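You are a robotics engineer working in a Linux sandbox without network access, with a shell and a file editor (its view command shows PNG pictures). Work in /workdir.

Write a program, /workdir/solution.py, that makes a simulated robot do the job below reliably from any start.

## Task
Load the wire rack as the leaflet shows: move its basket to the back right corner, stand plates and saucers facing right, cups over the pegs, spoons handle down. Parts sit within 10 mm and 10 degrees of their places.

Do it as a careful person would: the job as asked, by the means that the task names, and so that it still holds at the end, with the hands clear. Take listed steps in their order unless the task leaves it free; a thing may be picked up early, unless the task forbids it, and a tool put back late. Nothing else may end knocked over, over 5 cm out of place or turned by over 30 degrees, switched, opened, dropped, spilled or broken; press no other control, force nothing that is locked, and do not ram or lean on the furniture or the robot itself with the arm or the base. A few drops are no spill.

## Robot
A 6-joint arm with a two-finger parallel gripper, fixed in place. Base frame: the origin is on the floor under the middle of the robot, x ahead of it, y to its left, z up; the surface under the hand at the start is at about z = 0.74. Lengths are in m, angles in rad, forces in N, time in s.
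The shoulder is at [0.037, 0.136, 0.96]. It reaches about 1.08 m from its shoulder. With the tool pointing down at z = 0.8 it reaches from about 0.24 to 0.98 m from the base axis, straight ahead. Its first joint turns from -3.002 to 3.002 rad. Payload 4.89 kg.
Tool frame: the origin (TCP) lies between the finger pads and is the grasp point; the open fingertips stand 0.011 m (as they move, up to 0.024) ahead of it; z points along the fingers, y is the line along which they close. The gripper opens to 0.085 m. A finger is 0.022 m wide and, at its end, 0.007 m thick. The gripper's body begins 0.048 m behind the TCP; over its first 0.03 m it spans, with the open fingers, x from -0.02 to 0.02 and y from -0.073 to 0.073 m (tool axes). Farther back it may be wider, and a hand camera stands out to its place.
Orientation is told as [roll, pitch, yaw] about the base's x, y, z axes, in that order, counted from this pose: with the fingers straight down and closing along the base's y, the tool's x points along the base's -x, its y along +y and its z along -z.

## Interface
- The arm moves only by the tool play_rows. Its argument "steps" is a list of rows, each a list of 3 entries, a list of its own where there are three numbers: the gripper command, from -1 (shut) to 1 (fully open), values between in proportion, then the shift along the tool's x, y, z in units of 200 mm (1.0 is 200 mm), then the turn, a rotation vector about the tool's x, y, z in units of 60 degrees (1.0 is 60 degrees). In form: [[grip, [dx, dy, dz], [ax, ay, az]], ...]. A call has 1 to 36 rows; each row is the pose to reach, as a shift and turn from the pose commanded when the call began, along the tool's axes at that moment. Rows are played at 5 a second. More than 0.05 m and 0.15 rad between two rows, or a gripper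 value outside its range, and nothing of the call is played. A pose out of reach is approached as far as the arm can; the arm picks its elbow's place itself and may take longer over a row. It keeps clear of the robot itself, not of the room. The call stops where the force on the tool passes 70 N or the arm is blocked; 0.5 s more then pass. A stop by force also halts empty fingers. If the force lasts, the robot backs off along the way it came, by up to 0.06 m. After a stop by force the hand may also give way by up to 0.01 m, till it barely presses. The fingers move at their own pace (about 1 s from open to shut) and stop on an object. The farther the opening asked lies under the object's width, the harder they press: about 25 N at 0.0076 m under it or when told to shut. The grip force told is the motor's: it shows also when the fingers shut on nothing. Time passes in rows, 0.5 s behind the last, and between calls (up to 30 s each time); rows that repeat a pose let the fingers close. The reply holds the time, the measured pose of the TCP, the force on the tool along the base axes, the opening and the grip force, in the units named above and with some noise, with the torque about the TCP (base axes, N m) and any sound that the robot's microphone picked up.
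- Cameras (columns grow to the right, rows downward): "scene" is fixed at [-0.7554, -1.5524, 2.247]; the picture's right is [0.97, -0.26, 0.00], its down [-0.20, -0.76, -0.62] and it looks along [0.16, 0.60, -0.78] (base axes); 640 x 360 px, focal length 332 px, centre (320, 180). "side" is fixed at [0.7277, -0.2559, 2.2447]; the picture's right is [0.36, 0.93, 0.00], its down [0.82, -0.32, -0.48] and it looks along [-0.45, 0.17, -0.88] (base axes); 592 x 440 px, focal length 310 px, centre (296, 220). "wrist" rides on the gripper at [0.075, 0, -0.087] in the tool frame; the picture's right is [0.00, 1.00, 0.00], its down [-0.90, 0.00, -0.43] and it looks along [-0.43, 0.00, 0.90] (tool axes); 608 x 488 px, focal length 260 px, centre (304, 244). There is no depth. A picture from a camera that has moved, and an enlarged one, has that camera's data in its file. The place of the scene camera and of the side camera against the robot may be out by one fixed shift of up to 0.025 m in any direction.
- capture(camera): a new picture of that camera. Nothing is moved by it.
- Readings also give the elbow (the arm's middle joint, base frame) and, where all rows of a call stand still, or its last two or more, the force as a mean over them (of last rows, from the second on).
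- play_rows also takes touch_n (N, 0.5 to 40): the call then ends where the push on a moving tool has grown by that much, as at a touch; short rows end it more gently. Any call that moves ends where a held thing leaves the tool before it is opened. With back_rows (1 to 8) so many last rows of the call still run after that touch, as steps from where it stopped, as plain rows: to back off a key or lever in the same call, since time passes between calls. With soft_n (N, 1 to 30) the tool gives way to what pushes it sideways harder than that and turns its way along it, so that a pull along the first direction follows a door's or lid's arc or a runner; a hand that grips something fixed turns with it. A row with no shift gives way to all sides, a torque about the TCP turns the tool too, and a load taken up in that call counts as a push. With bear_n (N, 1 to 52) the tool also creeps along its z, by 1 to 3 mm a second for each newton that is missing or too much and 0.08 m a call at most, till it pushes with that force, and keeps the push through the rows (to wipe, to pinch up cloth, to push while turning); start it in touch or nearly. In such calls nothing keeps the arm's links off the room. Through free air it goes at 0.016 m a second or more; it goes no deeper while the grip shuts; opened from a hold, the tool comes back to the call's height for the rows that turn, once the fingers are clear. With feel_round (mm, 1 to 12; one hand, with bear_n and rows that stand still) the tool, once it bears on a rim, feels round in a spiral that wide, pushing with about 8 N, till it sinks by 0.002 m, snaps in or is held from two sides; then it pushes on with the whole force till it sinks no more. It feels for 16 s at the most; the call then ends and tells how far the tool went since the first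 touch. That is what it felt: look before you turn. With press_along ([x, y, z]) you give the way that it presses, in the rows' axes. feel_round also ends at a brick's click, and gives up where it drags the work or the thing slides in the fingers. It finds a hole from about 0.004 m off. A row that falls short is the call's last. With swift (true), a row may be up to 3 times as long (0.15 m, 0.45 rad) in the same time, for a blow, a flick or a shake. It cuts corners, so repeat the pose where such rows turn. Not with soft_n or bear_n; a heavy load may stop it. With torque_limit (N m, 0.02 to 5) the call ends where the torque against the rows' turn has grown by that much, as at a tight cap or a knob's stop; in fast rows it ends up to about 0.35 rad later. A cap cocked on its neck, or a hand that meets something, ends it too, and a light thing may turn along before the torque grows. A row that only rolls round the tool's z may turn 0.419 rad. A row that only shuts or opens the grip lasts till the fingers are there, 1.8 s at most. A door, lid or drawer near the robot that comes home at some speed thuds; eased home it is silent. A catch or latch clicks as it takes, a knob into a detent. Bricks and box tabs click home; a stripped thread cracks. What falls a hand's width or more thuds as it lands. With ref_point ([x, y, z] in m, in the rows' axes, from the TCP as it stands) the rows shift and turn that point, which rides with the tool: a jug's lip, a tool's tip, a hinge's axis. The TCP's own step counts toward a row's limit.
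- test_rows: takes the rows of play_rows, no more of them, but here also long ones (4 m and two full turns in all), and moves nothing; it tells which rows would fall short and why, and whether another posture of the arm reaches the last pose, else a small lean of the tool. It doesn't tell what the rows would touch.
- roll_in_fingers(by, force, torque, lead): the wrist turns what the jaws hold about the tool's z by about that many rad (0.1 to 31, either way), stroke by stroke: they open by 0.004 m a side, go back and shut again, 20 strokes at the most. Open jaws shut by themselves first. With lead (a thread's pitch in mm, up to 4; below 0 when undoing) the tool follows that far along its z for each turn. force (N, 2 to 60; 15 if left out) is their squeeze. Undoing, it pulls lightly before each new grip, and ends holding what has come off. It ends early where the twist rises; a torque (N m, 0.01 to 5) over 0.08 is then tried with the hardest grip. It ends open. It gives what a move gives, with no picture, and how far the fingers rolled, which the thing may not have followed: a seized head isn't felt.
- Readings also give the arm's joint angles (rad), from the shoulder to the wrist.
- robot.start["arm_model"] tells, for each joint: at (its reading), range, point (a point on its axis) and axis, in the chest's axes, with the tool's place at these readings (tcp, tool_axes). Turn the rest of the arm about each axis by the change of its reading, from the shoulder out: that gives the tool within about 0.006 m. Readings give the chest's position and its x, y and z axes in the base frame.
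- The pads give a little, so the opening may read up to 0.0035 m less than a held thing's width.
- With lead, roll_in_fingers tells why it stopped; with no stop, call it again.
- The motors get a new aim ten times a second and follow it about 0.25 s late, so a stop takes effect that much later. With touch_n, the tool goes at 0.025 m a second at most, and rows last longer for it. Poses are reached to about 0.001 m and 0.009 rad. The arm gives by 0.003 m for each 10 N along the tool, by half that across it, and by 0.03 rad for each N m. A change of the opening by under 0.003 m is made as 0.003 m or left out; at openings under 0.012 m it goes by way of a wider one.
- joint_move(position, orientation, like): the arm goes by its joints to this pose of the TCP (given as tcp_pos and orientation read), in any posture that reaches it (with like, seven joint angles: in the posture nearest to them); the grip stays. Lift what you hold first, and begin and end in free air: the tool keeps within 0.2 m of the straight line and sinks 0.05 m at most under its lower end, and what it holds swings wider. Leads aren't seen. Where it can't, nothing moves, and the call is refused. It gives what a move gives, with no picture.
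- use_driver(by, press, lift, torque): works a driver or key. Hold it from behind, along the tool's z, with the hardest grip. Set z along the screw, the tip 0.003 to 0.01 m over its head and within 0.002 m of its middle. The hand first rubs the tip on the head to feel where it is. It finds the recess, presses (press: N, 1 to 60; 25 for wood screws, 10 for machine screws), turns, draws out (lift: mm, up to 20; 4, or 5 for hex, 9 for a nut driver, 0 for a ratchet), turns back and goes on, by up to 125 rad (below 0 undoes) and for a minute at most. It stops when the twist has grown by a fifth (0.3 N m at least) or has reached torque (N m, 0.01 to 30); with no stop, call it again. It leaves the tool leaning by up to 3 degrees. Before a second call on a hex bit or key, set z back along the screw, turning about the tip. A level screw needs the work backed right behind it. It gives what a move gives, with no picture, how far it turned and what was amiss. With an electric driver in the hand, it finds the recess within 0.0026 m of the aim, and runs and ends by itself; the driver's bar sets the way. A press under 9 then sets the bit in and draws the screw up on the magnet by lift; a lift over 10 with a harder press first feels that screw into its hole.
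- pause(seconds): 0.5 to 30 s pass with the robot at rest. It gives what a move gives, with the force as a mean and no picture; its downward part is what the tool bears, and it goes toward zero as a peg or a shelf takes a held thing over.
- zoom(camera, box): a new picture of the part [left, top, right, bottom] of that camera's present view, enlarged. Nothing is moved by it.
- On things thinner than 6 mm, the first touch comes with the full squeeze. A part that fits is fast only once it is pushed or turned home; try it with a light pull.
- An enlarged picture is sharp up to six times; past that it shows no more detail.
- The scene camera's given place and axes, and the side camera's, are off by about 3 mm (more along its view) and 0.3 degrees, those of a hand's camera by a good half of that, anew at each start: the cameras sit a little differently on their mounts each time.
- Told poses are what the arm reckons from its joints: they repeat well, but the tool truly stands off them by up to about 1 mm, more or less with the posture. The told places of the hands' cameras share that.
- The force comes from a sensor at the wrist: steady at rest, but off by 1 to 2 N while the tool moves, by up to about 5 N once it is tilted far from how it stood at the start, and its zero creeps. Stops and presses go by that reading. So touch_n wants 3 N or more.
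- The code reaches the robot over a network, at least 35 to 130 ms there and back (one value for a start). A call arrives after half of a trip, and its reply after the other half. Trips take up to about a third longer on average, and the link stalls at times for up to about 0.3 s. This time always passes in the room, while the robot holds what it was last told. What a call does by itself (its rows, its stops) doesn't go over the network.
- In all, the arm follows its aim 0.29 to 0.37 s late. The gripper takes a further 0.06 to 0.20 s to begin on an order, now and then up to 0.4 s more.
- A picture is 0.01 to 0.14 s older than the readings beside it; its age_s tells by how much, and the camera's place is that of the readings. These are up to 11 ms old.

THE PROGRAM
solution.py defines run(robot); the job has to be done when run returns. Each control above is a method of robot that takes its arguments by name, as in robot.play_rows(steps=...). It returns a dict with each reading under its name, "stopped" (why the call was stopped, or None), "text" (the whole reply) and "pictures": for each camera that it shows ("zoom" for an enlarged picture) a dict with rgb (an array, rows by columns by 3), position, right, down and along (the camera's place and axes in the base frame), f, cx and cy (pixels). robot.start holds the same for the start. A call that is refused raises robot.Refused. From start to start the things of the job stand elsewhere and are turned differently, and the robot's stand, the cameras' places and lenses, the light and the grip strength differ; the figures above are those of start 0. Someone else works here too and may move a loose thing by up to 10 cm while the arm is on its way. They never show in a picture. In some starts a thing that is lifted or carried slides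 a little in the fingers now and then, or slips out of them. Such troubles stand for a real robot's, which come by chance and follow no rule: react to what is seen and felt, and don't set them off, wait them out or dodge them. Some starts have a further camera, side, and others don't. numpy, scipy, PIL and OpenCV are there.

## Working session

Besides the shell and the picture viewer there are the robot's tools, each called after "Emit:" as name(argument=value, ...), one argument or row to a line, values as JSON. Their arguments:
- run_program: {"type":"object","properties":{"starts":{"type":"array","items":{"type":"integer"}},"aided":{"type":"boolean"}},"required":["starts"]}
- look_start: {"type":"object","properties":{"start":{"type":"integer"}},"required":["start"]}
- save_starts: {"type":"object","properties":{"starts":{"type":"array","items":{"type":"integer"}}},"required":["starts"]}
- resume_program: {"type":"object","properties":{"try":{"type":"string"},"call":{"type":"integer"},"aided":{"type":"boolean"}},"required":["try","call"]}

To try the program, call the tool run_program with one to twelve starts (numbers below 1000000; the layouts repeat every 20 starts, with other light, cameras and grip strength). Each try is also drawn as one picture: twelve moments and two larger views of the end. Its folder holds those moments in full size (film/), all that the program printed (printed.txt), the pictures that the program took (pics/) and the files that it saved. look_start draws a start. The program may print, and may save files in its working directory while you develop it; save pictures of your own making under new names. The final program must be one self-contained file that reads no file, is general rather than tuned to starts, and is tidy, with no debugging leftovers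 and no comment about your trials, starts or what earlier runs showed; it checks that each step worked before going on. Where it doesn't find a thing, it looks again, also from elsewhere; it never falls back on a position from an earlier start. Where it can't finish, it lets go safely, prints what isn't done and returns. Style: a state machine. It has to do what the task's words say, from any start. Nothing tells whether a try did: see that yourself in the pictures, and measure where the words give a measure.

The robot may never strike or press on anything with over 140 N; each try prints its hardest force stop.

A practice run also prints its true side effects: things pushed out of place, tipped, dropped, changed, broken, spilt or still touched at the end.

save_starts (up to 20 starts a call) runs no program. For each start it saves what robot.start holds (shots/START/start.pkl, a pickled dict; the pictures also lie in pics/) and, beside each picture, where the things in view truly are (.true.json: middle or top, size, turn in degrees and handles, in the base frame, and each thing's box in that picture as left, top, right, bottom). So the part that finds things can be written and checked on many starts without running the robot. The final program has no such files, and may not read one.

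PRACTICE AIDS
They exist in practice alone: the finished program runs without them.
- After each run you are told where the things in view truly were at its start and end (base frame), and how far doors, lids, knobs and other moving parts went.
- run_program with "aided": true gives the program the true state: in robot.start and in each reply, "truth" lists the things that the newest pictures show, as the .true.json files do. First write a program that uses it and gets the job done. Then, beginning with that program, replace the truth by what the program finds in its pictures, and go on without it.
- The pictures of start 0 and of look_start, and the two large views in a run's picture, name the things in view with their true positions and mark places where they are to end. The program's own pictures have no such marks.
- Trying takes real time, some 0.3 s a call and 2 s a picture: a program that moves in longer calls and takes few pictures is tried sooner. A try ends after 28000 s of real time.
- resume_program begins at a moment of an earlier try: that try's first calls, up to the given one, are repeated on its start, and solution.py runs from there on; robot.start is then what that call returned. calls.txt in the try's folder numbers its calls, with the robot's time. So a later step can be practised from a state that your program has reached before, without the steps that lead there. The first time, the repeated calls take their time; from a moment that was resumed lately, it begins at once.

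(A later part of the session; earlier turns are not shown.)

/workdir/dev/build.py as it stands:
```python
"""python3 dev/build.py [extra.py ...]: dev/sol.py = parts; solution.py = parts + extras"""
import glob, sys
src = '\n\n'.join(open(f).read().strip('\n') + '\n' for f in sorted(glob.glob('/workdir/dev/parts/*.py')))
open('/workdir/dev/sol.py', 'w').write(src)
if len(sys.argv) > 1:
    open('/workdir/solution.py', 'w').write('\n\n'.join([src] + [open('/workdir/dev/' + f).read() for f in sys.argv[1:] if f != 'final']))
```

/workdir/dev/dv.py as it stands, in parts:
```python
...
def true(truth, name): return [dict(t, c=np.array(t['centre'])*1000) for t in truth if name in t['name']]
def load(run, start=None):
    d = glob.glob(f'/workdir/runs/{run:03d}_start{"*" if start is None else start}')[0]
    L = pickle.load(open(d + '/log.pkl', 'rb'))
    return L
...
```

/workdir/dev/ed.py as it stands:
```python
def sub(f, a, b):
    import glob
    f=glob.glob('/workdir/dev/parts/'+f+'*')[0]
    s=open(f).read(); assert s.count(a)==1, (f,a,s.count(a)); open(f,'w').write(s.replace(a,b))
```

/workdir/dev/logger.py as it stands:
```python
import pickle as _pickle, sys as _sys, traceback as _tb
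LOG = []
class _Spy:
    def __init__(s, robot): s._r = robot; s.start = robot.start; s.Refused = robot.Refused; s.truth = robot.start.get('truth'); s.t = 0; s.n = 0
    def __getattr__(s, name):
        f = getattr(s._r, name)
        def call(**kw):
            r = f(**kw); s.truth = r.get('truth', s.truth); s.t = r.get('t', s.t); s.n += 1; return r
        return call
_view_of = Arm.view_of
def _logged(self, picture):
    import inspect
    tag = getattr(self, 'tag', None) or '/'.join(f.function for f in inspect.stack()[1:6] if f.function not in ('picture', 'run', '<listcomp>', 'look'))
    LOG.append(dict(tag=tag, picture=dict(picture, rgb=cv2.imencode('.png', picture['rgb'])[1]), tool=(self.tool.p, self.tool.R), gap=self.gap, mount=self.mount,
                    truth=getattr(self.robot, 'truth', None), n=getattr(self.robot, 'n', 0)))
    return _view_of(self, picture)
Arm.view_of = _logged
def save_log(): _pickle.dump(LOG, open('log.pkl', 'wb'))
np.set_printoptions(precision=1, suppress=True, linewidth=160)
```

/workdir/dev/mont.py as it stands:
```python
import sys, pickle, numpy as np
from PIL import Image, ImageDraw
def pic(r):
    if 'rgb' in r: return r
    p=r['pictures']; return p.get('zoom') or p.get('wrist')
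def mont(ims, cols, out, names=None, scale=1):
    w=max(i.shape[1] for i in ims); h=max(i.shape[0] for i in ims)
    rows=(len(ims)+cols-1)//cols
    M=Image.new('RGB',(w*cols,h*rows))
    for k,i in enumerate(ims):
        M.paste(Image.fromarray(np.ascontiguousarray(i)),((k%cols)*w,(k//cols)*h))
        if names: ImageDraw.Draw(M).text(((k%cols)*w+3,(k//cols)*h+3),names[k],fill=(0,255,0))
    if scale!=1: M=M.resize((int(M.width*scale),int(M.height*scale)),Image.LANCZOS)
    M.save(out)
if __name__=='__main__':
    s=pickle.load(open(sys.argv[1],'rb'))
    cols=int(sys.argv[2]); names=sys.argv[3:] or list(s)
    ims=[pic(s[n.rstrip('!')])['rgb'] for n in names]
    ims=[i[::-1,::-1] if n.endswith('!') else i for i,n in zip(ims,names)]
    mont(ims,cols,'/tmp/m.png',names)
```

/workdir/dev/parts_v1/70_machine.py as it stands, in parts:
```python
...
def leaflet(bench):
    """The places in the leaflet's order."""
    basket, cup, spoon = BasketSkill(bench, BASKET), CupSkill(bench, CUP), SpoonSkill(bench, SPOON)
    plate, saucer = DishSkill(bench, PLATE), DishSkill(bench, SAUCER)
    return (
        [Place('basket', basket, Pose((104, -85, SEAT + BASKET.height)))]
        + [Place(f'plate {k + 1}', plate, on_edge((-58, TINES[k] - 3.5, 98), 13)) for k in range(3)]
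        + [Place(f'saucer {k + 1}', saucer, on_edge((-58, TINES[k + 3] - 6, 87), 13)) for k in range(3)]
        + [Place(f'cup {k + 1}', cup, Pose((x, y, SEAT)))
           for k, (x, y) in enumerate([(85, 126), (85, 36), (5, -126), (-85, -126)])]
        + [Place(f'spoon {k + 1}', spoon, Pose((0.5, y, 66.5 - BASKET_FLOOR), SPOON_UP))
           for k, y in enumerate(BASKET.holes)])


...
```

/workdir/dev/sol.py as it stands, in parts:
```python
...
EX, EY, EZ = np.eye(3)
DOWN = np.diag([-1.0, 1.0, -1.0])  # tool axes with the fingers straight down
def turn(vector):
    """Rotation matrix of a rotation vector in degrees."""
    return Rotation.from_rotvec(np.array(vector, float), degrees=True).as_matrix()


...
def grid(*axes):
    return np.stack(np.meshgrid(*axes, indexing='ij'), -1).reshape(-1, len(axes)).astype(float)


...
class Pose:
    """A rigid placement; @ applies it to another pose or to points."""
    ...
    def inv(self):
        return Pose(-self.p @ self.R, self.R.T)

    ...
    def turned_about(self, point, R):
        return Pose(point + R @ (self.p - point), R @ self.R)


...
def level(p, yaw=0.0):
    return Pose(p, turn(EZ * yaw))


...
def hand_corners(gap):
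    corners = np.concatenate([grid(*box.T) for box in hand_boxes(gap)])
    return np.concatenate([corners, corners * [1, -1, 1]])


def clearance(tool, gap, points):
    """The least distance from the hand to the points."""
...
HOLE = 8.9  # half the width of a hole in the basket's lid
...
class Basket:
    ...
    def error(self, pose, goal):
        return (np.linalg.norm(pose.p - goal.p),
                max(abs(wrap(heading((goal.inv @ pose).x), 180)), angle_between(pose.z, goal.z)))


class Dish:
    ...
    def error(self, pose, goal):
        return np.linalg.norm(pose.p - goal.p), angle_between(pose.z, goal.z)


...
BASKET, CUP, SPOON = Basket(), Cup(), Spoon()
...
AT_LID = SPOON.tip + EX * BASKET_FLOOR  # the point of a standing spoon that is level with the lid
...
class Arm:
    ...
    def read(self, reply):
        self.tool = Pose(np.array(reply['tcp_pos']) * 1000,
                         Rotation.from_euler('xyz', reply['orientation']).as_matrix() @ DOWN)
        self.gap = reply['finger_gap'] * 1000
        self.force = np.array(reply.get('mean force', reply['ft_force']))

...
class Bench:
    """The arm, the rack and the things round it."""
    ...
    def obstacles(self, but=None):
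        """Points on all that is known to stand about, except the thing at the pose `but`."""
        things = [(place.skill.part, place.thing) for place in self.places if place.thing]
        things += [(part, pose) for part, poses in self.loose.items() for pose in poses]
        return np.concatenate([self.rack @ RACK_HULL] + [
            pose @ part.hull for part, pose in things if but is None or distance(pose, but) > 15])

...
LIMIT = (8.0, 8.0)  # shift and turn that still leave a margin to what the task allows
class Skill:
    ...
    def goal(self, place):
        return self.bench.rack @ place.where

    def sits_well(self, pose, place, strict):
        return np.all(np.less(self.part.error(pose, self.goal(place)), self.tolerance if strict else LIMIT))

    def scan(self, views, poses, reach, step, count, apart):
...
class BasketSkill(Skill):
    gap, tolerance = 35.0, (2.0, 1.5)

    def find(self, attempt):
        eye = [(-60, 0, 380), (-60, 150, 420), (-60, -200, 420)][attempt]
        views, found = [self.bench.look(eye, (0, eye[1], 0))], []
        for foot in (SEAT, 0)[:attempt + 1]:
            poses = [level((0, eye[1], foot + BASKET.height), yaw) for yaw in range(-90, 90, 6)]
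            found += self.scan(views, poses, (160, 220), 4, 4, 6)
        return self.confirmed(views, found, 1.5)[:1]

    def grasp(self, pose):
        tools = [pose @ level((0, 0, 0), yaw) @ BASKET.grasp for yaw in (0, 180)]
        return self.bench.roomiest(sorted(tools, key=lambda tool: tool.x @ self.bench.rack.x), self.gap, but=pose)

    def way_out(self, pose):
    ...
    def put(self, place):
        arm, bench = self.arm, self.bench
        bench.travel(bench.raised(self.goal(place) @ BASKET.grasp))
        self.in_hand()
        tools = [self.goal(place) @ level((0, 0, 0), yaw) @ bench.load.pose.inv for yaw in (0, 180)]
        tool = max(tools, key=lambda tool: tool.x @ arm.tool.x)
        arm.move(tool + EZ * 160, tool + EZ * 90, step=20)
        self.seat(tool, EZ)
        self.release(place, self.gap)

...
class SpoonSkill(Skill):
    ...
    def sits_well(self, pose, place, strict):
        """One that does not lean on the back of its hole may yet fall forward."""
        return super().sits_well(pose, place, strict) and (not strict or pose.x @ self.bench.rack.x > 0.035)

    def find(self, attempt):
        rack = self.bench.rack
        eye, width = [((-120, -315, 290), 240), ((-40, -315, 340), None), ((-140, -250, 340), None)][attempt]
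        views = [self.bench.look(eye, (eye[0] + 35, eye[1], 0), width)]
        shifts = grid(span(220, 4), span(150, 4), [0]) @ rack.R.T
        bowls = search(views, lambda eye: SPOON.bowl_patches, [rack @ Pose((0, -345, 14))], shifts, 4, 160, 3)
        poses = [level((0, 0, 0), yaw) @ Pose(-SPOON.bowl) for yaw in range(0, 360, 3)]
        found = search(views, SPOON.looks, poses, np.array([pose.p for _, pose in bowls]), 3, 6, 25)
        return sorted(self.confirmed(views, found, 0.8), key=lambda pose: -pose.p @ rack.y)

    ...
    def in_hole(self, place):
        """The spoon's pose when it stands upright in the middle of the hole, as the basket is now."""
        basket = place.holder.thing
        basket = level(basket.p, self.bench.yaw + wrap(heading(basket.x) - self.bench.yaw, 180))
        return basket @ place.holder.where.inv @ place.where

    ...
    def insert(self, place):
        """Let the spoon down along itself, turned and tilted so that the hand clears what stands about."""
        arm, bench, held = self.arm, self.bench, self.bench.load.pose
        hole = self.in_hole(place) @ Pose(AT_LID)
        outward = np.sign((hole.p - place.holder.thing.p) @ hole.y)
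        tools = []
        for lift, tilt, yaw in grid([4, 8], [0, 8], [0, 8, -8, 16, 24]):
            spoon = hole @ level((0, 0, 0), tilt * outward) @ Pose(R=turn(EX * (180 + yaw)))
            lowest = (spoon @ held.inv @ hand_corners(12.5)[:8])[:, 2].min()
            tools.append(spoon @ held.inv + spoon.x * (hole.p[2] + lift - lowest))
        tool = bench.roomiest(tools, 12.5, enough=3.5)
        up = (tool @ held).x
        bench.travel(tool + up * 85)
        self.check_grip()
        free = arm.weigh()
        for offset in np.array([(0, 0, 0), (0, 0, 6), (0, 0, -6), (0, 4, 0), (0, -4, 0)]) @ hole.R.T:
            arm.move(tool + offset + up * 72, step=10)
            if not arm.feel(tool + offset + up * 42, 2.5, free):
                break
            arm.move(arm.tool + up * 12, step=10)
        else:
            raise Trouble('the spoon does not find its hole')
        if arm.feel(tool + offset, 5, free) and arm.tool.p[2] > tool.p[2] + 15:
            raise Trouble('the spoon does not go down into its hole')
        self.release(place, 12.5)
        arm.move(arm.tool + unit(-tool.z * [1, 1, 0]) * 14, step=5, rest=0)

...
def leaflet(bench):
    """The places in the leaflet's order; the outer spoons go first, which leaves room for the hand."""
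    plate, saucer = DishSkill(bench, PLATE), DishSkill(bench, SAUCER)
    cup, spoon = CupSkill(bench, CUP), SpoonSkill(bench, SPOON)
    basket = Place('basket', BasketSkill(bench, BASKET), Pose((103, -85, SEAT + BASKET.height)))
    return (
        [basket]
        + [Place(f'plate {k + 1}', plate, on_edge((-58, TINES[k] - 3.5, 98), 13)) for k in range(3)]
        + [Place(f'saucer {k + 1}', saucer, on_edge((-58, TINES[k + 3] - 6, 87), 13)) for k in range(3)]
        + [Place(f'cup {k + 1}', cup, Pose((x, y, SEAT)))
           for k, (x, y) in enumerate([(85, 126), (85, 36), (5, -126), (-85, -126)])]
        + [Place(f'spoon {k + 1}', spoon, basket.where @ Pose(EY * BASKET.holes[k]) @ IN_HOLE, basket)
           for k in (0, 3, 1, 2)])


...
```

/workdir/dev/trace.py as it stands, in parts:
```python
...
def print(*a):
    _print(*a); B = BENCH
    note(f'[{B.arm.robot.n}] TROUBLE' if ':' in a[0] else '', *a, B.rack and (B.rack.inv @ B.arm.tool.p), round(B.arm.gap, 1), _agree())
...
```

View /workdir/start0/pics/000_side.png

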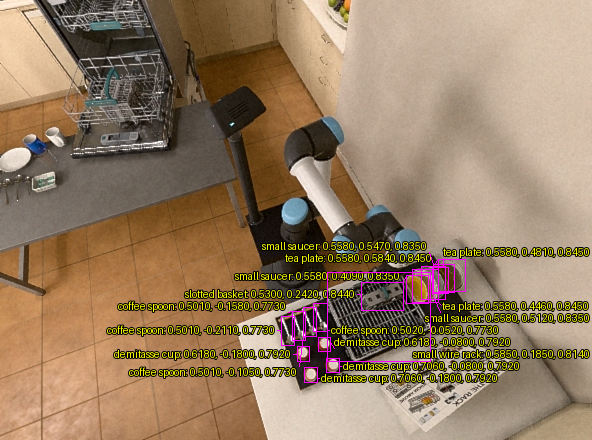

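```bash
cd /workdir && ls runs/019_start6 runs/019_start6/film && cat runs/019_start6/printed.txt | tail -30 && grep -v -E "^  rack|touch|felt|^      " runs/019_start6/log.txt | cut -c1-170 | tail -90; cat /tmp/sp5.py
```

```text
runs/019_start6:
calls.txt
film
film.png
log.pkl
log.txt
pics
printed.txt
solution.py
way.pkl

runs/019_start6/film:
00_0s.png
01_53s.png
02_87s.png
03_146s.png
04_237s.png
05_335s.png
06_525s.png
07_683s.png
08_842s.png
09_1039s.png
10_1218s.png
11_1455s.png
cup 4: it is no longer where it was seen
spoon 2: there is no room for the hand
spoon 2: there is no room for the hand
spoon 2: none is to be seen
Not done: spoon 1, spoon 2
[257] cup 1 exam GOOD [ 87.7 126.5  49.1] t0.6 | T[ 87 128  52] y-225 t0 [0.94]
[261] cup 2 find 3 [ 118.2 -266.6   30. ] t0.0 | T[ 119 -263   32] y-90 t0 [0.59, 0.6, 0.6]
  [269] took 53.1 yaw-0 [ 118.8 -266.3   29.4] t0.0 | T[ 119 -265   32] y-90 t0 [0.75, 0.69]
  hand [ 84.4  34.6 168.3] t0.7 | T[ 85  37 171] y-134 t0 [0.79, 0.63, 0.62, 0.41]
[288] cup 2 exam GOOD [85.2 36.7 49.3] t0.4 | T[85 38 52] y-134 t0 [0.88]
[292] cup 3 find 2 [  30.9 -364.5   30.1] t0.0 | T[  33 -363   32] y-90 t0 [0.65, 0.62]
  [300] took 53.1 yaw0 [  31.3 -365.5   29.8] t0.3 | T[  33 -365   32] y-90 t0 [0.77, 0.75]
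  hand [   3.4 -127.5  168.7] t0.9 | T[   4 -126  171] y-150 t0 [0.75, 0.67, 0.69, 0.47]
[319] cup 3 exam GOOD [   6.5 -125.1   49.4] t1.0 | T[   6 -123   52] y-150 t0 [0.88]
[323] cup 4 find 1 [ 118.4 -364.1   29.6] t0.0 | T[ 120 -362   32] y-90 t0 [0.61]
[326] TROUBLE cup 4: it is no longer where it was seen [ 118.  -363.8   91.6] 70.4 [0.0]
[331] cup 4 find 1 [  68.6 -294.2   30.5] t0.0 | T[  70 -292   32] y-91 t0 [0.62]
  [339] took 53.1 yaw0 [  68.9 -294.2   29.7] t0.2 | T[  70 -294   32] y-91 t0 [0.79, 0.77]
  hand [ -84.8 -125.6  169. ] t0.4 | T[ -85 -123  171] y-46 t0 [0.81, 0.79, 0.63, 0.29]
[358] cup 4 exam GOOD [ -85.4 -125.8   49.8] t0.3 | T[ -86 -124   52] y-46 t0 [0.92]
[361] basket exam GOOD [103.8 -85.4  82. ] y-0.1 t0.0 | T[104 -84  84] y-90 t0 [0.44, 0.93, 0.92]
[363] spoon 1 find 3 [ -86.3 -343.6   10.8] y0 | T[ -85 -341   13] y0 t0 [0.97, 0.88, 0.83]
  [371] took 6.7 yaw0 [ -86.9 -343.4   10.8] y0 | T[ -86 -343   13] y1 t0 [0.95]
[386] spoon 1 exam bad [111.4 -17.   88.1] lean[10.  9.] f161 | T[110 -15  91] y42 t84 [0.8, 0.8, 0.57]
[389] basket exam GOOD [103.8 -85.7  82.1] y-0.3 t0.0 | T[104 -84  84] y-90 t0 [0.44, 0.92, 0.92]
  [394] took 7.2 yaw-90 [106.6 -16.3  87.8] lean[0. 9.] f180 | T[106 -15  92] y91 t90 []
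[413] spoon 1 exam bad [108.3 -20.5  90.1] lean[11. -1.] f-0 | T[111 -19  92] y-1 t98 [0.71, 0.55, 0.45]
[416] basket exam GOOD [105.  -85.8  82.1] y-1.7 t0.0 | T[106 -84  84] y-92 t0 [0.43, 0.9, 0.9]
  [421] took 6.7 yaw90 [104.6 -20.2  88.7] lean[ 0. -1.] f0 | T[105 -18  92] y-6 t91 []
[440] spoon 1 exam bad [111.6 -22.2  90.1] lean[ 4. -0.] f-1 | T[111 -20  92] y-3 t94 [0.81, 0.69, 0.78]
[443] basket exam GOOD [105.1 -85.8  82. ] y-1.6 t0.0 | T[105 -84  84] y-92 t0 [0.46, 0.85, 0.86]
  [448] took 6.7 yaw90 [104.5 -22.2  89.8] lean[ 0. -0.] f0 | T[104 -19  92] y-188 t90 []
[467] spoon 1 exam bad [112.  -19.6  89.8] lean[ 3. -0.] f-0 | T[111 -17  92] y-2 t95 [0.82, 0.81, 0.76]
[470] basket exam GOOD [105.1 -85.8  82. ] y-1.6 t0.0 | T[106 -84  84] y-92 t0 [0.48, 0.88, 0.89]
  [475] took 6.7 yaw90 [104.5 -20.   89.5] lean[ 0. -0.] f0 | T[104 -17  92] y35 t90 []
[494] spoon 1 exam bad [112.5 -21.   89.7] lean[ 4. -0.] f-1 | T[111 -19  92] y-3 t95 [0.78, 0.73, 0.58]
[497] basket exam GOOD [105.1 -85.8  82.1] y-1.6 t0.0 | T[106 -84  84] y-92 t0 [0.45, 0.86, 0.88]
  [502] took 6.7 yaw90 [104.6 -20.9  89.4] lean[ 0. -0.] f0 | T[105 -18  92] y-190 t90 []
[521] spoon 1 exam bad [111.2 -19.1  89.5] lean[ 5. -1.] f0 | T[112 -17  92] y-3 t94 [0.77, 0.75, 0.78]
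[524] basket exam GOOD [105.  -85.9  82.1] y-1.6 t0.0 | T[105 -84  84] y-92 t0 [0.46, 0.88, 0.86]
  [529] took 6.7 yaw90 [104.5 -19.1  89.1] lean[ 0. -1.] f0 | T[104 -17  92] y11 t91 []
[548] spoon 1 exam bad [111.4 -20.6  90.2] lean[ 4. -0.] f-0 | T[110 -18  92] y-2 t95 [0.77, 0.77, 0.42]
[551] basket exam GOOD [105.2 -85.8  82.1] y-1.4 t0.0 | T[106 -84  84] y-91 t0 [0.46, 0.88, 0.88]
  [556] took 6.7 yaw90 [104.4 -20.4  89.8] lean[ 0. -0.] f0 | T[103 -18  92] y46 t90 []
[575] spoon 1 exam bad [111.3 -20.7  89.6] lean[ 5. -0.] f-1 | T[111 -19  92] y-2 t95 [0.75, 0.73, 0.45]
[578] basket exam GOOD [105.1 -85.8  82.1] y-1.3 t0.0 | T[105 -84  84] y-91 t0 [0.47, 0.86, 0.86]
[580] spoon 4 find 2 [ -86.2 -290.8   10.8] y-0 | T[ -86 -289   13] y0 t0 [0.88, 0.81]
  [588] took 6.7 yaw-0 [ -87.1 -290.8   10.8] y-0 | T[ -86 -290   13] y1 t0 [0.98]
[603] spoon 4 exam bad [ 110.4 -150.    87.3] lean[11. 12.] f166 | T[ 110 -147   90] y50 t84 [0.89, 0.73, 0.38]
[606] basket exam GOOD [105.  -85.7  82. ] y-1.3 t0.0 | T[105 -84  84] y-91 t0 [0.46, 0.8, 0.79]
  [611] took 6.7 yaw-90 [ 105.9 -149.2   87. ] lean[ 0. 12.] f180 | T[ 106 -146   91] y91 t90 []
[630] spoon 4 exam bad [ 108.4 -153.9   89.5] lean[ 8. -0.] f-0 | T[ 109 -151   92] y-1 t97 [0.89, 0.52, 0.55]
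[633] basket exam GOOD [105.9 -85.7  82.1] y-0.5 t0.0 | T[106 -84  84] y-90 t0 [0.46, 0.77, 0.77]
  [638] took 6.7 yaw90 [ 102.9 -154.2   88.6] lean[ 0. -0.] f0 | T[ 103 -151   92] y-27 t90 []
[657] spoon 4 exam GOOD [ 110.1 -151.2   89.4] lean[ 5. -0.] f1 | T[ 110 -149   92] y-1 t95 [0.86, 0.88, 0.85]
[660] basket exam GOOD [105.7 -85.6  82.1] y-0.2 t0.0 | T[106 -84  84] y-90 t0 [0.45, 0.78, 0.78]
[662] spoon 2 find 1 [ -86.2 -237.3   10.8] y-0 | T[ -85 -235   13] y0 t0 [0.86]
  [673] took 7.2 yaw6 [ -87.3 -236.8   10.8] y-0 | T[ -86 -237   14] y1 t0 [0.96]
[674] TROUBLE spoon 2: there is no room for the hand [ -67.  -242.7   70.5] 7.2 []
[674] TROUBLE spoon 2: there is no room for the hand [ -67.  -242.7   70.5] 7.2 []
[682] basket exam GOOD [105.6 -85.7  82.1] y-0.4 t0.0 | T[105 -84  84] y-90 t0 [0.44, 0.76, 0.77]
[684] spoon 2 find 1 [ -86.6 -239.3   10.8] y1 | T[ -85 -237   13] y1 t0 [0.87]
  [695] took 7.2 yaw5 [ -87.5 -239.1   10.8] y1 | T[ -86 -239   14] y2 t2 [0.96]
[710] spoon 2 exam bad [114.  -58.3  87.8] lean[  9. -10.] f174 | T[112 -55  90] y-44 t79 [0.77, 0.54, 0.5]
[713] basket exam GOOD [105.8 -86.3  82. ] y-0.2 t0.0 | T[106 -84  84] y-90 t0 [0.43, 0.78, 0.76]
  [718] took 6.7 yaw-90 [108.3 -57.7  87.7] lean[  0. -10.] f-180 | T[108 -56  91] y-91 t90 []
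[743] spoon 2 exam bad NONE T[110 -60  92] y0 t94 [0.58, 0.52, 0.55, 0.45, 0.52, 0.45]
[746] basket exam GOOD [105.3 -87.3  82.1] y-0.5 t0.0 | T[105 -85  84] y-90 t0 [0.42, 0.75, 0.74]
[753] TROUBLE spoon 2: none is to be seen [ -65.5 -248.9  252.8] 32.0 [0.55, 0.4]
[766] spoon 2 exam bad [110.9 -62.9  90.4] lean[ 2. -0.] f0 | T[110 -60  92] y0 t94 [0.51, 0.42, 0.52, 0.78, 0.58, 0.48]
[769] basket exam GOOD [105.5 -87.5  82.1] y-0.5 t0.0 | T[105 -85  84] y-90 t0 [0.43, 0.76, 0.73]
  [774] took 6.7 yaw90 [103.4 -63.1  90.2] lean[ 0. -0.] f0 | T[103 -61  92] y-178 t89 []
[793] spoon 2 exam GOOD [109.9 -59.7  90.1] lean[ 4. -0.] f-1 | T[110 -58  92] y0 t94 [0.83, 0.49, 0.51]
[796] basket exam GOOD [105.6 -87.4  82.1] y-0.5 t0.0 | T[105 -85  84] y-90 t0 [0.47, 0.73, 0.73]
[801] spoon 3 find 1 [ -85.8 -397.    10.8] y-0 | T[ -85 -395   13] y0 t0 [0.56, 0.34, 0.35]
  [809] took 6.7 yaw0 [ -86.7 -396.7   10.8] y-0 | T[ -85 -397   13] y1 t1 [0.95]
[824] spoon 3 exam bad [ 112.6 -116.3   87.2] lean[10.  9.] f165 | T[ 112 -114   91] y43 t83 [0.49, 0.52, 0.91]
[827] basket exam GOOD [105.5 -87.8  82. ] y-0.3 t0.0 | T[105 -85  84] y-90 t0 [0.44, 0.74, 0.74]
  [832] took 6.7 yaw-90 [ 107.8 -115.6   86.9] lean[ 0. 10.] f-180 | T[ 108 -114   92] y95 t91 []
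[851] spoon 3 exam GOOD [ 109.8 -115.7   89.7] lean[ 6. -1.] f0 | T[ 110 -114   92] y-1 t96 [0.79, 0.57, 0.5]
[854] basket exam GOOD [105.5 -87.9  82.1] y-0.4 t0.0 | T[106 -85  84] y-90 t0 [0.42, 0.74, 0.74]
[858] plate 1 exam GOOD [-58.5 145.7  96.8] l13.2 y-90 | T[-60 147  99] y-91 t76 [0.48, 0.46, 0.4]
[863] plate 2 exam GOOD [-58.7 114.3  96.9] l14.0 y-90 | T[-60 116  99] y-84 t75 [0.52, 0.5, 0.45]
[868] plate 3 exam GOOD [-58.3  83.5  97.3] l13.3 y-90 | T[-59  85  99] y-89 t75 [0.62, 0.57, 0.44]
[873] saucer 1 exam GOOD [-58.6  51.1  85.2] l12.4 y-89 | T[-58  52  89] y-98 t77 [0.43, 0.43, 0.35]
[878] saucer 2 exam GOOD [-58.6  16.   87. ] l15.5 y-90 | T[-59  21  89] y-99 t77 [0.43, 0.41, 0.49]
[883] saucer 3 exam GOOD [-58.2 -12.7  86.5] l13.4 y-90 | T[-58 -10  89] y-96 t77 [0.82, 0.82, 0.52]
[888] cup 1 exam GOOD [ 87.4 127.7  48.7] t0.4 | T[ 87 129  52] y-225 t0 [0.92]
[892] cup 2 exam GOOD [84.6 36.8 49.3] t0.3 | T[84 38 52] y-134 t0 [0.9]
[896] cup 3 exam GOOD [   5.9 -125.9   49.4] t0.9 | T[   5 -124   52] y-150 t0 [0.9]
[900] cup 4 exam GOOD [ -85.3 -127.5   49.8] t0.3 | T[ -86 -125   52] y-46 t0 [0.94]
[906] spoon 1 exam bad [110.4 -22.6  89.9] lean[ 6. -0.] f-1 | T[109 -20  92] y0 t96 [0.75, 0.75, 0.54]
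[912] spoon 4 exam GOOD [ 109.7 -153.1   89.7] lean[ 5. -0.] f0 | T[ 109 -151   92] y0 t95 [0.87, 0.89, 0.49]
[924] spoon 2 exam bad [111.7 -60.5  90.5] lean[ 1. -1.] f1 | T[110 -58  92] y0 t94 [0.52, 0.54, 0.8, 0.52, 0.52, 0.79]
[925] TROUBLE Not done: spoon 1, spoon 2 [ 92.7 -35.5 330.7] 32.0 []
exec(open('/workdir/dev/dv.py').read())
import sol
class B: pass
def cases(sets):
  for run,st in sets:
    L=load(run,st); i=0
    while i<len(L):
        e=L[i]
        if 'examine' in e['tag'] and e.get('place') and 'spoon' in e['place'] and e['picture']['f']>900:
            rack=Pose(*e['rack']); vs=[V(L[i+k]) for k in range(3)]
            j=max(k for k in range(i-1) if 'follow_rack/g/examine' in L[k+1]['tag'] and 300<L[k]['picture']['f']<700)
            tb=tpose(L[j],'basket',rack.p)
            b=fit([V(L[j])],BASKET.outline,level(tb['c']+EZ*19,tb['yaw']+90),(8,8,3,0,0,6),(6,4,2.5,1.5))[0]
            off=b@(0,0,-19)-tb['c']
            bench=B(); bench.arm=None; bench.rack=rack; bench.yaw=heading(rack.x); it=iter(vs); bench.look=lambda *a: next(it)
            pl=leaflet(bench); place=[p for p in pl if p.label==e['place']][0]; pl[0].thing=b
            t=tpose(L[i+2],'spoon',(rack@place.where).p)
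            # facing from truth: just inserted spoons have gap 12
            place.left=rack@place.where@Pose(R=turn(EX*(180 if e['gap']<16 else 0)))
            yield (run,st,i),place,t,off,rack,vs
            i+=3
        else: i+=1
def evaluate(sets,verbose=True):
    out=[]; ag=[]
    bf=sol.best_fit
    def spy(*a):
        r=bf(*a); ag.append(r[1]); return r
    sol.best_fit=spy; SPOON.sure_upright=0
    for key,place,t,off,rack,vs in cases(sets):
        t0=time.time(); r=place.skill.examine(place,0)
        if not r: print(key,'NONE',round(ag[-1],2)); continue
        q=r[0]; l=rack.inv@q
        err=rack.R.T@(q@(0,0,-2.4)-t['c']-off); out.append(err)
        xl=np.degrees(np.arcsin(l.z[2]))*-1*np.sign(1)  # lean along own face
        print(key,l@(0,0,-2.4),np.degrees(l.x[:2]),round(heading(l.z)),'err',err,'dlean',round(xl-(t['tilt']-90),1),'ag',round(ag[-1],2),'lid',(place.skill.in_hole(place)@IN_HOLE.inv).inv@(q@AT_LID),round(time.time()-t0,1),'!!!' if abs(err).max()>1.6 else '')
    sol.best_fit=bf
    print(np.mean(out,0),np.std(out,0)*10)
if __name__=='__main__':
    evaluate(eval(sys.argv[1]))
```

```bash
cd /workdir && cp -r dev/parts dev/parts_v2 && python3 - <<'E'
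exec(open('/workdir/dev/ed.py').read())
sub('70', "Pose((103, -85,", "Pose((104, -85,")
sub('60', '''    def sits_well(self, pose, place, strict):
        return np.all(np.less(self.part.error(pose, self.goal(place)), self.tolerance if strict else LIMIT))
''', '''    def aim(self, place):
        return self.goal(place)

    def sits_well(self, pose, place, strict):
        wanted, most = (self.aim(place), self.tolerance) if strict else (self.goal(place), LIMIT)
        return np.all(np.less(self.part.error(pose, wanted), most))
''')
sub('60', '''    gap, tolerance = 35.0, (2.0, 1.5)

''', '''    gap, tolerance = 35.0, (2.0, 1.5)

    def aim(self, place):
        """A little toward the front, since the spoons in it will lean toward the back."""
        return self.goal(place) - self.bench.rack.x * 3

''')
sub('60', "tools = [self.goal(place) @ level((0, 0, 0), yaw) @ bench.load.pose.inv for yaw in (0, 180)]", "tools = [self.aim(place) @ level((0, 0, 0), yaw) @ bench.load.pose.inv for yaw in (0, 180)]")
sub('60', '''        return super().sits_well(pose, place, strict) and (not strict or pose.x @ self.bench.rack.x > 0.035)
''', '''        leaning = (pose @ SPOON.bowl - self.in_hole(place).p) @ self.bench.rack.x > HOLE - 1.5
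        return super().sits_well(pose, place, strict) and (leaning or not strict)
''')
E
cat > /tmp/room.py <<'E'
exec(open('/workdir/dev/dv.py').read())
import sol
class A: gap=12.5
rack=level((600,200,762),0)
b=Bench.__new__(Bench); b.arm=A(); b.rack=rack; b.loose={}; b.load=None
pl=b.places=leaflet(b)
for p in pl[:11]: p.thing=rack@p.where
pl[0].thing=pl[0].thing-rack.x*3
sp=pl[11].skill
def stood(p,dy=0):
    g=sp.in_hole(p); return g.turned_about(g@SPOON.tip,turn(np.cross(EZ,g.z)*4.5))+g.z*1.6+EY*dy
for k in range(11,15):
    place=pl[k]
    hole=sp.in_hole(place)@Pose(AT_LID); outward=np.sign((hole.p-place.holder.thing.p)@hole.y)
    pts=b.obstacles()
    for roll in (0,6,-6,12,-12,18,-18):
        held=(Pose((8,0,0))@Pose(R=turn(EX*roll)@turn(EY*35)@DOWN)@Pose((0,0,-20))).inv
        res=[]
        for lift,tilt,yaw in grid([4,8,12],[0,4,8,12],[0,8,-8,16,-16,24,-24,32,-32,40,-40]):
            spoon=hole@level((0,0,0),tilt*outward)@Pose(R=turn(EX*(180+yaw)))
            lowest=(spoon@held.inv@hand_corners(12.5)[:8])[:,2].min()
            tool=spoon@held.inv+spoon.x*(hole.p[2]+lift-lowest)
            res.append((round(min(clearance(tool+EZ*l,12.5,pts) for l in (0,20)),1),int(lift),int(tilt),int(yaw)))
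        ok=[r for r in res if r[0]>=3.5]
        print(place.label,roll,'first',ok[:1],'best4',max(r for r in res if r[1]==4),'best8',max(r for r in res if r[1]==8),'best12',max(r for r in res if r[1]==12))
    place.thing=stood(place)
E
python3 /tmp/room.py | sed 's/np.float64//g'
```

```text
spoon 1 0 first [((4.0), 4, 0, 8)] best4 ((4.4), 4, 12, 24) best8 ((8.3), 8, 8, 24) best12 ((12.0), 12, 4, 16)
spoon 1 6 first [((4.0), 4, 0, 0)] best4 ((4.4), 4, 12, 16) best8 ((8.2), 8, 8, 16) best12 ((12.0), 12, 8, 16)
spoon 1 -6 first [((4.1), 4, 0, 16)] best4 ((4.5), 4, 12, 32) best8 ((8.2), 8, 4, 24) best12 ((12.1), 12, 4, 24)
spoon 1 12 first [((4.1), 4, 0, 0)] best4 ((4.6), 4, 12, 16) best8 ((8.2), 8, 4, 8) best12 ((12.0), 12, 4, 0)
spoon 1 -12 first [((3.6), 4, 0, 16)] best4 ((4.6), 4, 12, 40) best8 ((8.2), 8, 4, 32) best12 ((12.0), 12, 4, 24)
spoon 1 18 first [((4.0), 4, 0, 0)] best4 ((4.5), 4, 12, 8) best8 ((8.2), 8, 4, 0) best12 ((12.1), 12, 4, 0)
spoon 1 -18 first [((4.0), 4, 0, 24)] best4 ((4.4), 4, 12, 40) best8 ((8.2), 8, 8, 40) best12 ((12.0), 12, 8, 40)
spoon 4 0 first [((4.1), 4, 0, 0)] best4 ((4.1), 4, 0, 40) best8 ((8.1), 8, 0, 0) best12 ((12.0), 12, 0, 40)
spoon 4 6 first [((4.0), 4, 0, 0)] best4 ((4.1), 4, 0, 32) best8 ((8.1), 8, 0, 32) best12 ((12.0), 12, 0, 40)
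spoon 4 -6 first [((4.0), 4, 0, 0)] best4 ((4.1), 4, 0, -8) best8 ((8.0), 8, 0, 40) best12 ((12.0), 12, 0, 40)
spoon 4 12 first [((4.1), 4, 0, 0)] best4 ((4.1), 4, 0, 24) best8 ((8.0), 8, 0, 40) best12 ((12.0), 12, 0, 40)
spoon 4 -12 first [((4.1), 4, 0, 0)] best4 ((4.1), 4, 0, 24) best8 ((8.0), 8, 0, 40) best12 ((12.0), 12, 0, 40)
spoon 4 18 first [((4.0), 4, 0, 0)] best4 ((4.1), 4, 0, -32) best8 ((8.0), 8, 0, 40) best12 ((12.0), 12, 0, 40)
spoon 4 -18 first [((4.0), 4, 0, 0)] best4 ((4.1), 4, 0, 8) best8 ((8.0), 8, 0, 40) best12 ((12.0), 12, 0, 40)
spoon 2 0 first [((4.2), 4, 8, -8)] best4 ((4.3), 4, 12, -8) best8 ((5.4), 8, 8, -8) best12 ((5.3), 12, 8, -8)
spoon 2 6 first [((3.9), 4, 12, -8)] best4 ((3.9), 4, 12, -8) best8 ((5.1), 8, 12, -8) best12 ((5.2), 12, 8, -8)
spoon 2 -6 first [((4.2), 4, 12, 0)] best4 ((4.2), 4, 12, 0) best8 ((5.0), 8, 8, 0) best12 ((5.7), 12, 8, 0)
spoon 2 12 first [((4.2), 4, 12, -16)] best4 ((4.2), 4, 12, -16) best8 ((4.9), 8, 12, -16) best12 ((5.8), 12, 8, -16)
spoon 2 -12 first [((4.2), 4, 12, 8)] best4 ((4.2), 4, 12, 8) best8 ((4.9), 8, 12, 8) best12 ((5.8), 12, 8, 8)
spoon 2 18 first [((4.2), 4, 12, -24)] best4 ((4.2), 4, 12, -24) best8 ((5.0), 8, 8, -24) best12 ((5.7), 12, 8, -24)
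spoon 2 -18 first [((3.9), 4, 12, 16)] best4 ((3.9), 4, 12, 16) best8 ((5.1), 8, 12, 16) best12 ((5.2), 12, 8, 16)
spoon 3 0 first [((3.6), 4, 0, 24)] best4 ((4.1), 4, 0, 32) best8 ((5.1), 8, 4, 24) best12 ((5.2), 12, 8, 8)
spoon 3 6 first [((4.1), 4, 0, 24)] best4 ((4.1), 4, 0, 24) best8 ((5.2), 8, 4, 24) best12 ((5.7), 12, 8, 0)
spoon 3 -6 first [((4.0), 4, 0, 32)] best4 ((4.0), 4, 0, 40) best8 ((5.2), 8, 4, 32) best12 ((5.1), 12, 12, 8)
spoon 3 12 first [((4.1), 4, 0, 16)] best4 ((4.1), 4, 0, 16) best8 ((5.3), 8, 4, 16) best12 ((5.0), 12, 12, -8)
spoon 3 -12 first [((4.1), 4, 0, 40)] best4 ((4.1), 4, 0, 40) best8 ((5.3), 8, 4, 40) best12 ((5.0), 12, 12, 16)
spoon 3 18 first [((4.0), 4, 0, 8)] best4 ((4.0), 4, 0, 16) best8 ((5.2), 8, 4, 8) best12 ((5.1), 12, 12, -16)
spoon 3 -18 first [((4.5), 8, 4, 32)] best4 ((3.4), 4, 0, 40) best8 ((5.1), 8, 4, 40) best12 ((5.7), 12, 8, 24)
```

```bash
cd /workdir && python3 - <<'E'
exec(open('/workdir/dev/ed.py').read())
sub('60', "grid([4, 8], [0, 8], [0, 8, -8, 16, 24])", "grid([4, 8], [0, 8, 12], [0, 8, -8, 16, -16, 24, -24, 32, 40])")
E
ls shots | head -30; python3 - <<'E'
import json,glob,numpy as np
for s in range(20):
    T={}
    for f in glob.glob(f'/workdir/shots/{s}/pics/*.true.json'):
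        d=json.load(open(f)); d=d if isinstance(d,list) else d.get('things',d)
        for t in d:
            T[(t['name'],tuple(t['centre']))]=t
    T=list(T.values())
    r=[t for t in T if 'wire rack' in t['name']]
    if not r: print(s,'no rack',[t['name'] for t in T]); continue
    r=r[0]
    sp=[t for t in T if 'spoon' in t['name']]; cu=[t for t in T if 'cup' in t['name']]
    yaw=np.radians(sp[0]['yaw']) if sp else 0
    R=np.array([[np.cos(yaw),np.sin(yaw)],[-np.sin(yaw),np.cos(yaw)]])
    f=lambda t:tuple(int(v) for v in (R@(np.array(t['centre'])-r['centre'])[:2]*1000).round())
    print(s,r['centre'],[t['yaw'] for t in sp],sorted(map(f,sp)),sorted(map(f,cu)), sorted({t['name'] for t in T if not any(k in t['name'] for k in('spoon','cup','plate','saucer','rack','basket'))}))
E
```

```text
0
1
10
11
12
13
14
15
16
17
18
19
2
3
4
5
6
7
8
9
0 [0.585, 0.185, 0.814] [0.0, 0.0, 0.0, 0.0] [(-84, -396), (-84, -343), (-84, -290), (-83, -237)] [(33, -365), (33, -265), (121, -365), (121, -265)] []
1 [0.585, 0.085, 0.814] [0.0, 0.0, 0.0, 0.0] [(-84, -396), (-84, -343), (-84, -290), (-83, -237)] [(33, -365), (33, -265), (121, -365), (121, -265)] []
2 no rack ['slotted basket', 'tea plate', 'tea plate', 'tea plate', 'small saucer', 'small saucer', 'demitasse cup', 'coffee spoon', 'demitasse cup', 'coffee spoon', 'demitasse cup', 'coffee spoon', 'demitasse cup', 'coffee spoon']
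3 [0.585, 0.235, 0.814] [0.0, 0.0, 0.0, 0.0] [(-83, -396), (-83, -343), (-83, -290), (-83, -237)] [(33, -365), (33, -265), (121, -365), (121, -265)] []
4 [0.585, 0.135, 0.814] [0.0, 0.0, 0.0, 0.0] [(-83, -396), (-83, -343), (-83, -290), (-83, -237)] [(33, -365), (33, -265), (121, -365), (121, -265)] []
5 no rack ['slotted basket', 'tea plate', 'tea plate', 'tea plate', 'small saucer', 'small saucer', 'small saucer', 'demitasse cup', 'coffee spoon', 'demitasse cup', 'coffee spoon', 'demitasse cup', 'coffee spoon', 'demitasse cup']
6 [0.318, 0.439, 0.814] [45.0, 45.0, 45.0, 45.0] [(-84, -397), (-84, -291), (-83, -344), (-83, -238)] [(33, -366), (33, -266), (121, -366), (121, -265)] []
7 [0.635, 0.085, 0.814] [0.0, 0.0, 0.0, 0.0] [(-84, -396), (-84, -343), (-84, -290), (-83, -237)] [(33, -365), (33, -265), (121, -365), (121, -265)] []
8 [0.585, 0.135, 0.814] [0.0, 0.0, 0.0, 0.0] [(-83, -396), (-83, -343), (-83, -290), (-83, -237)] [(33, -365), (33, -265), (121, -365), (121, -265)] []
9 [0.585, 0.185, 0.814] [0.0, 0.0, 0.0, 0.0] [(-83, -396), (-83, -343), (-83, -290), (-83, -237)] [(33, -365), (33, -265), (121, -365), (121, -265)] []
10 no rack ['slotted basket', 'tea plate', 'tea plate', 'tea plate', 'small saucer', 'small saucer', 'small saucer', 'demitasse cup', 'coffee spoon', 'demitasse cup', 'coffee spoon', 'demitasse cup', 'coffee spoon', 'demitasse cup', 'coffee spoon']
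11 [0.635, 0.235, 0.814] [0.0, 0.0, 0.0, 0.0] [(-83, -396), (-83, -343), (-83, -290), (-83, -237)] [(33, -365), (33, -265), (121, -365), (121, -265)] []
12 [0.585, 0.135, 0.814] [0.0, 0.0, 0.0, 0.0] [(-84, -396), (-84, -343), (-84, -290), (-83, -237)] [(33, -365), (33, -265), (121, -365), (121, -265)] []
13 [0.635, 0.085, 0.814] [0.0, 0.0, 0.0, 0.0] [(-83, -396), (-83, -343), (-83, -290), (-83, -237)] [(33, -365), (33, -265), (121, -365), (121, -265)] []
14 [0.535, 0.185, 0.814] [0.0, 0.0, 0.0, 0.0] [(-84, -396), (-84, -343), (-84, -290), (-83, -237)] [(33, -365), (33, -265), (121, -365), (121, -265)] []
15 no rack ['slotted basket', 'tea plate', 'tea plate', 'tea plate', 'small saucer', 'small saucer', 'small saucer', 'demitasse cup', 'coffee spoon', 'demitasse cup', 'coffee spoon', 'demitasse cup', 'coffee spoon', 'demitasse cup', 'coffee spoon']
16 [0.585, 0.185, 0.814] [0.0, 0.0, 0.0, 0.0] [(-83, -396), (-83, -343), (-83, -290), (-83, -237)] [(33, -365), (33, -265), (121, -365), (121, -265)] []
17 [0.585, 0.135, 0.814] [0.0, 0.0, 0.0, 0.0] [(-84, -396), (-84, -343), (-84, -290), (-83, -237)] [(33, -365), (33, -265), (121, -365), (121, -265)] []
18 [0.635, 0.185, 0.814] [0.0, 0.0, 0.0, 0.0] [(-83, -396), (-83, -343), (-83, -290), (-83, -237)] [(33, -365), (33, -265), (121, -365), (121, -265)] []
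19 no rack ['slotted basket', 'tea plate', 'tea plate', 'tea plate', 'small saucer', 'small saucer', 'small saucer', 'demitasse cup', 'coffee spoon', 'demitasse cup', 'coffee spoon', 'demitasse cup', 'coffee spoon', 'demitasse cup', 'coffee spoon']
```

View /workdir/runs/019_start6/film.png

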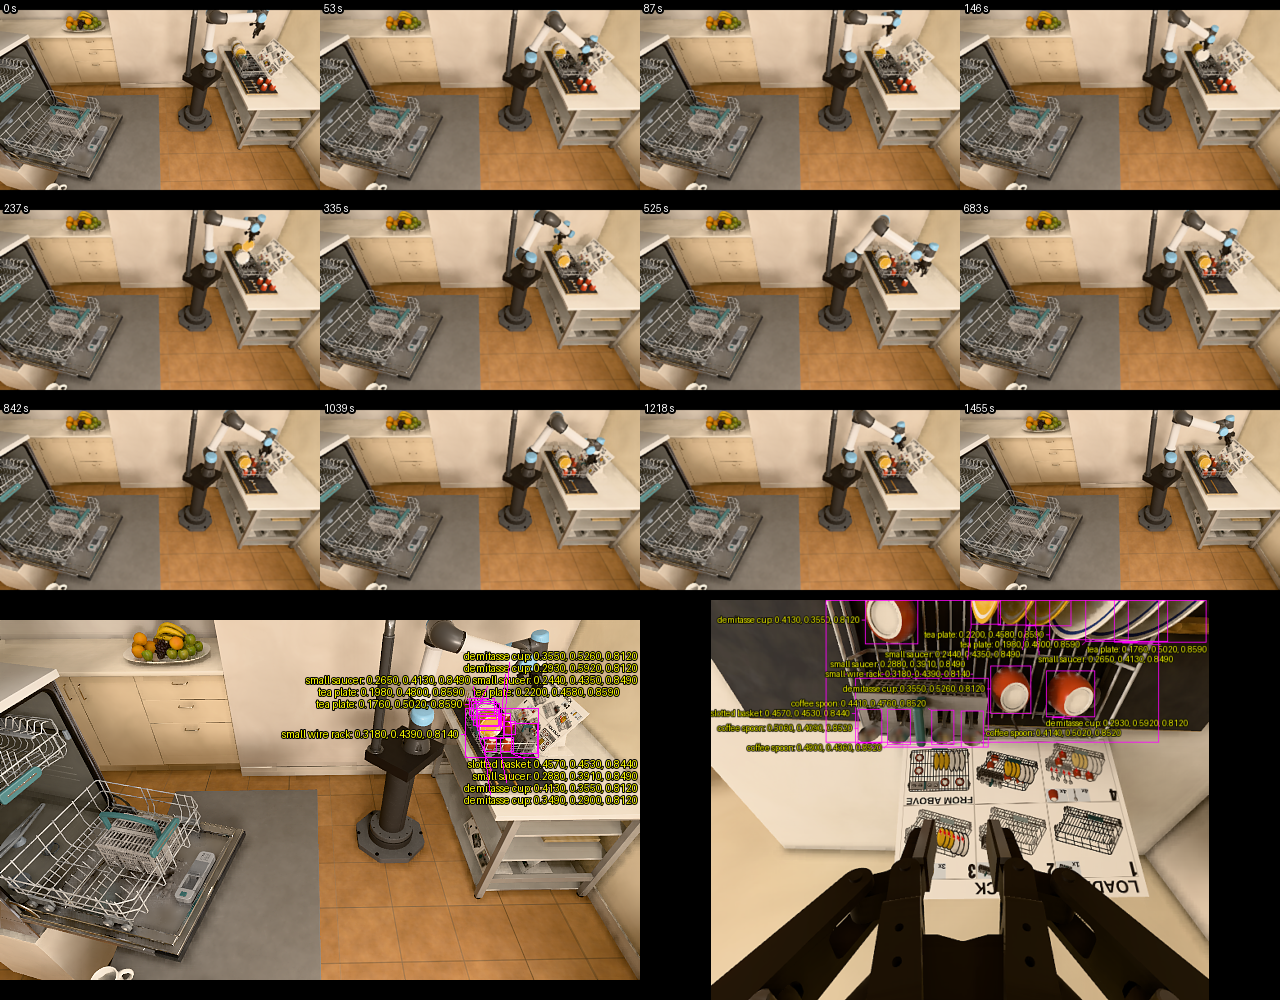

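```bash
cd /workdir && python3 - <<'E'
exec(open('/workdir/dev/ed.py').read())
sub('60', "[((-120, -315, 290), 240), ((-40, -315, 340), None), ((-140, -250, 340), None)][attempt]", "[((-120, -315, 290), 240), ((-160, -345, 320), 330), ((-10, -330, 380), 420)][attempt]")
E
python3 dev/build.py logger.py trace.py && python3 -c "import solution"
```

```text
(no output)
```

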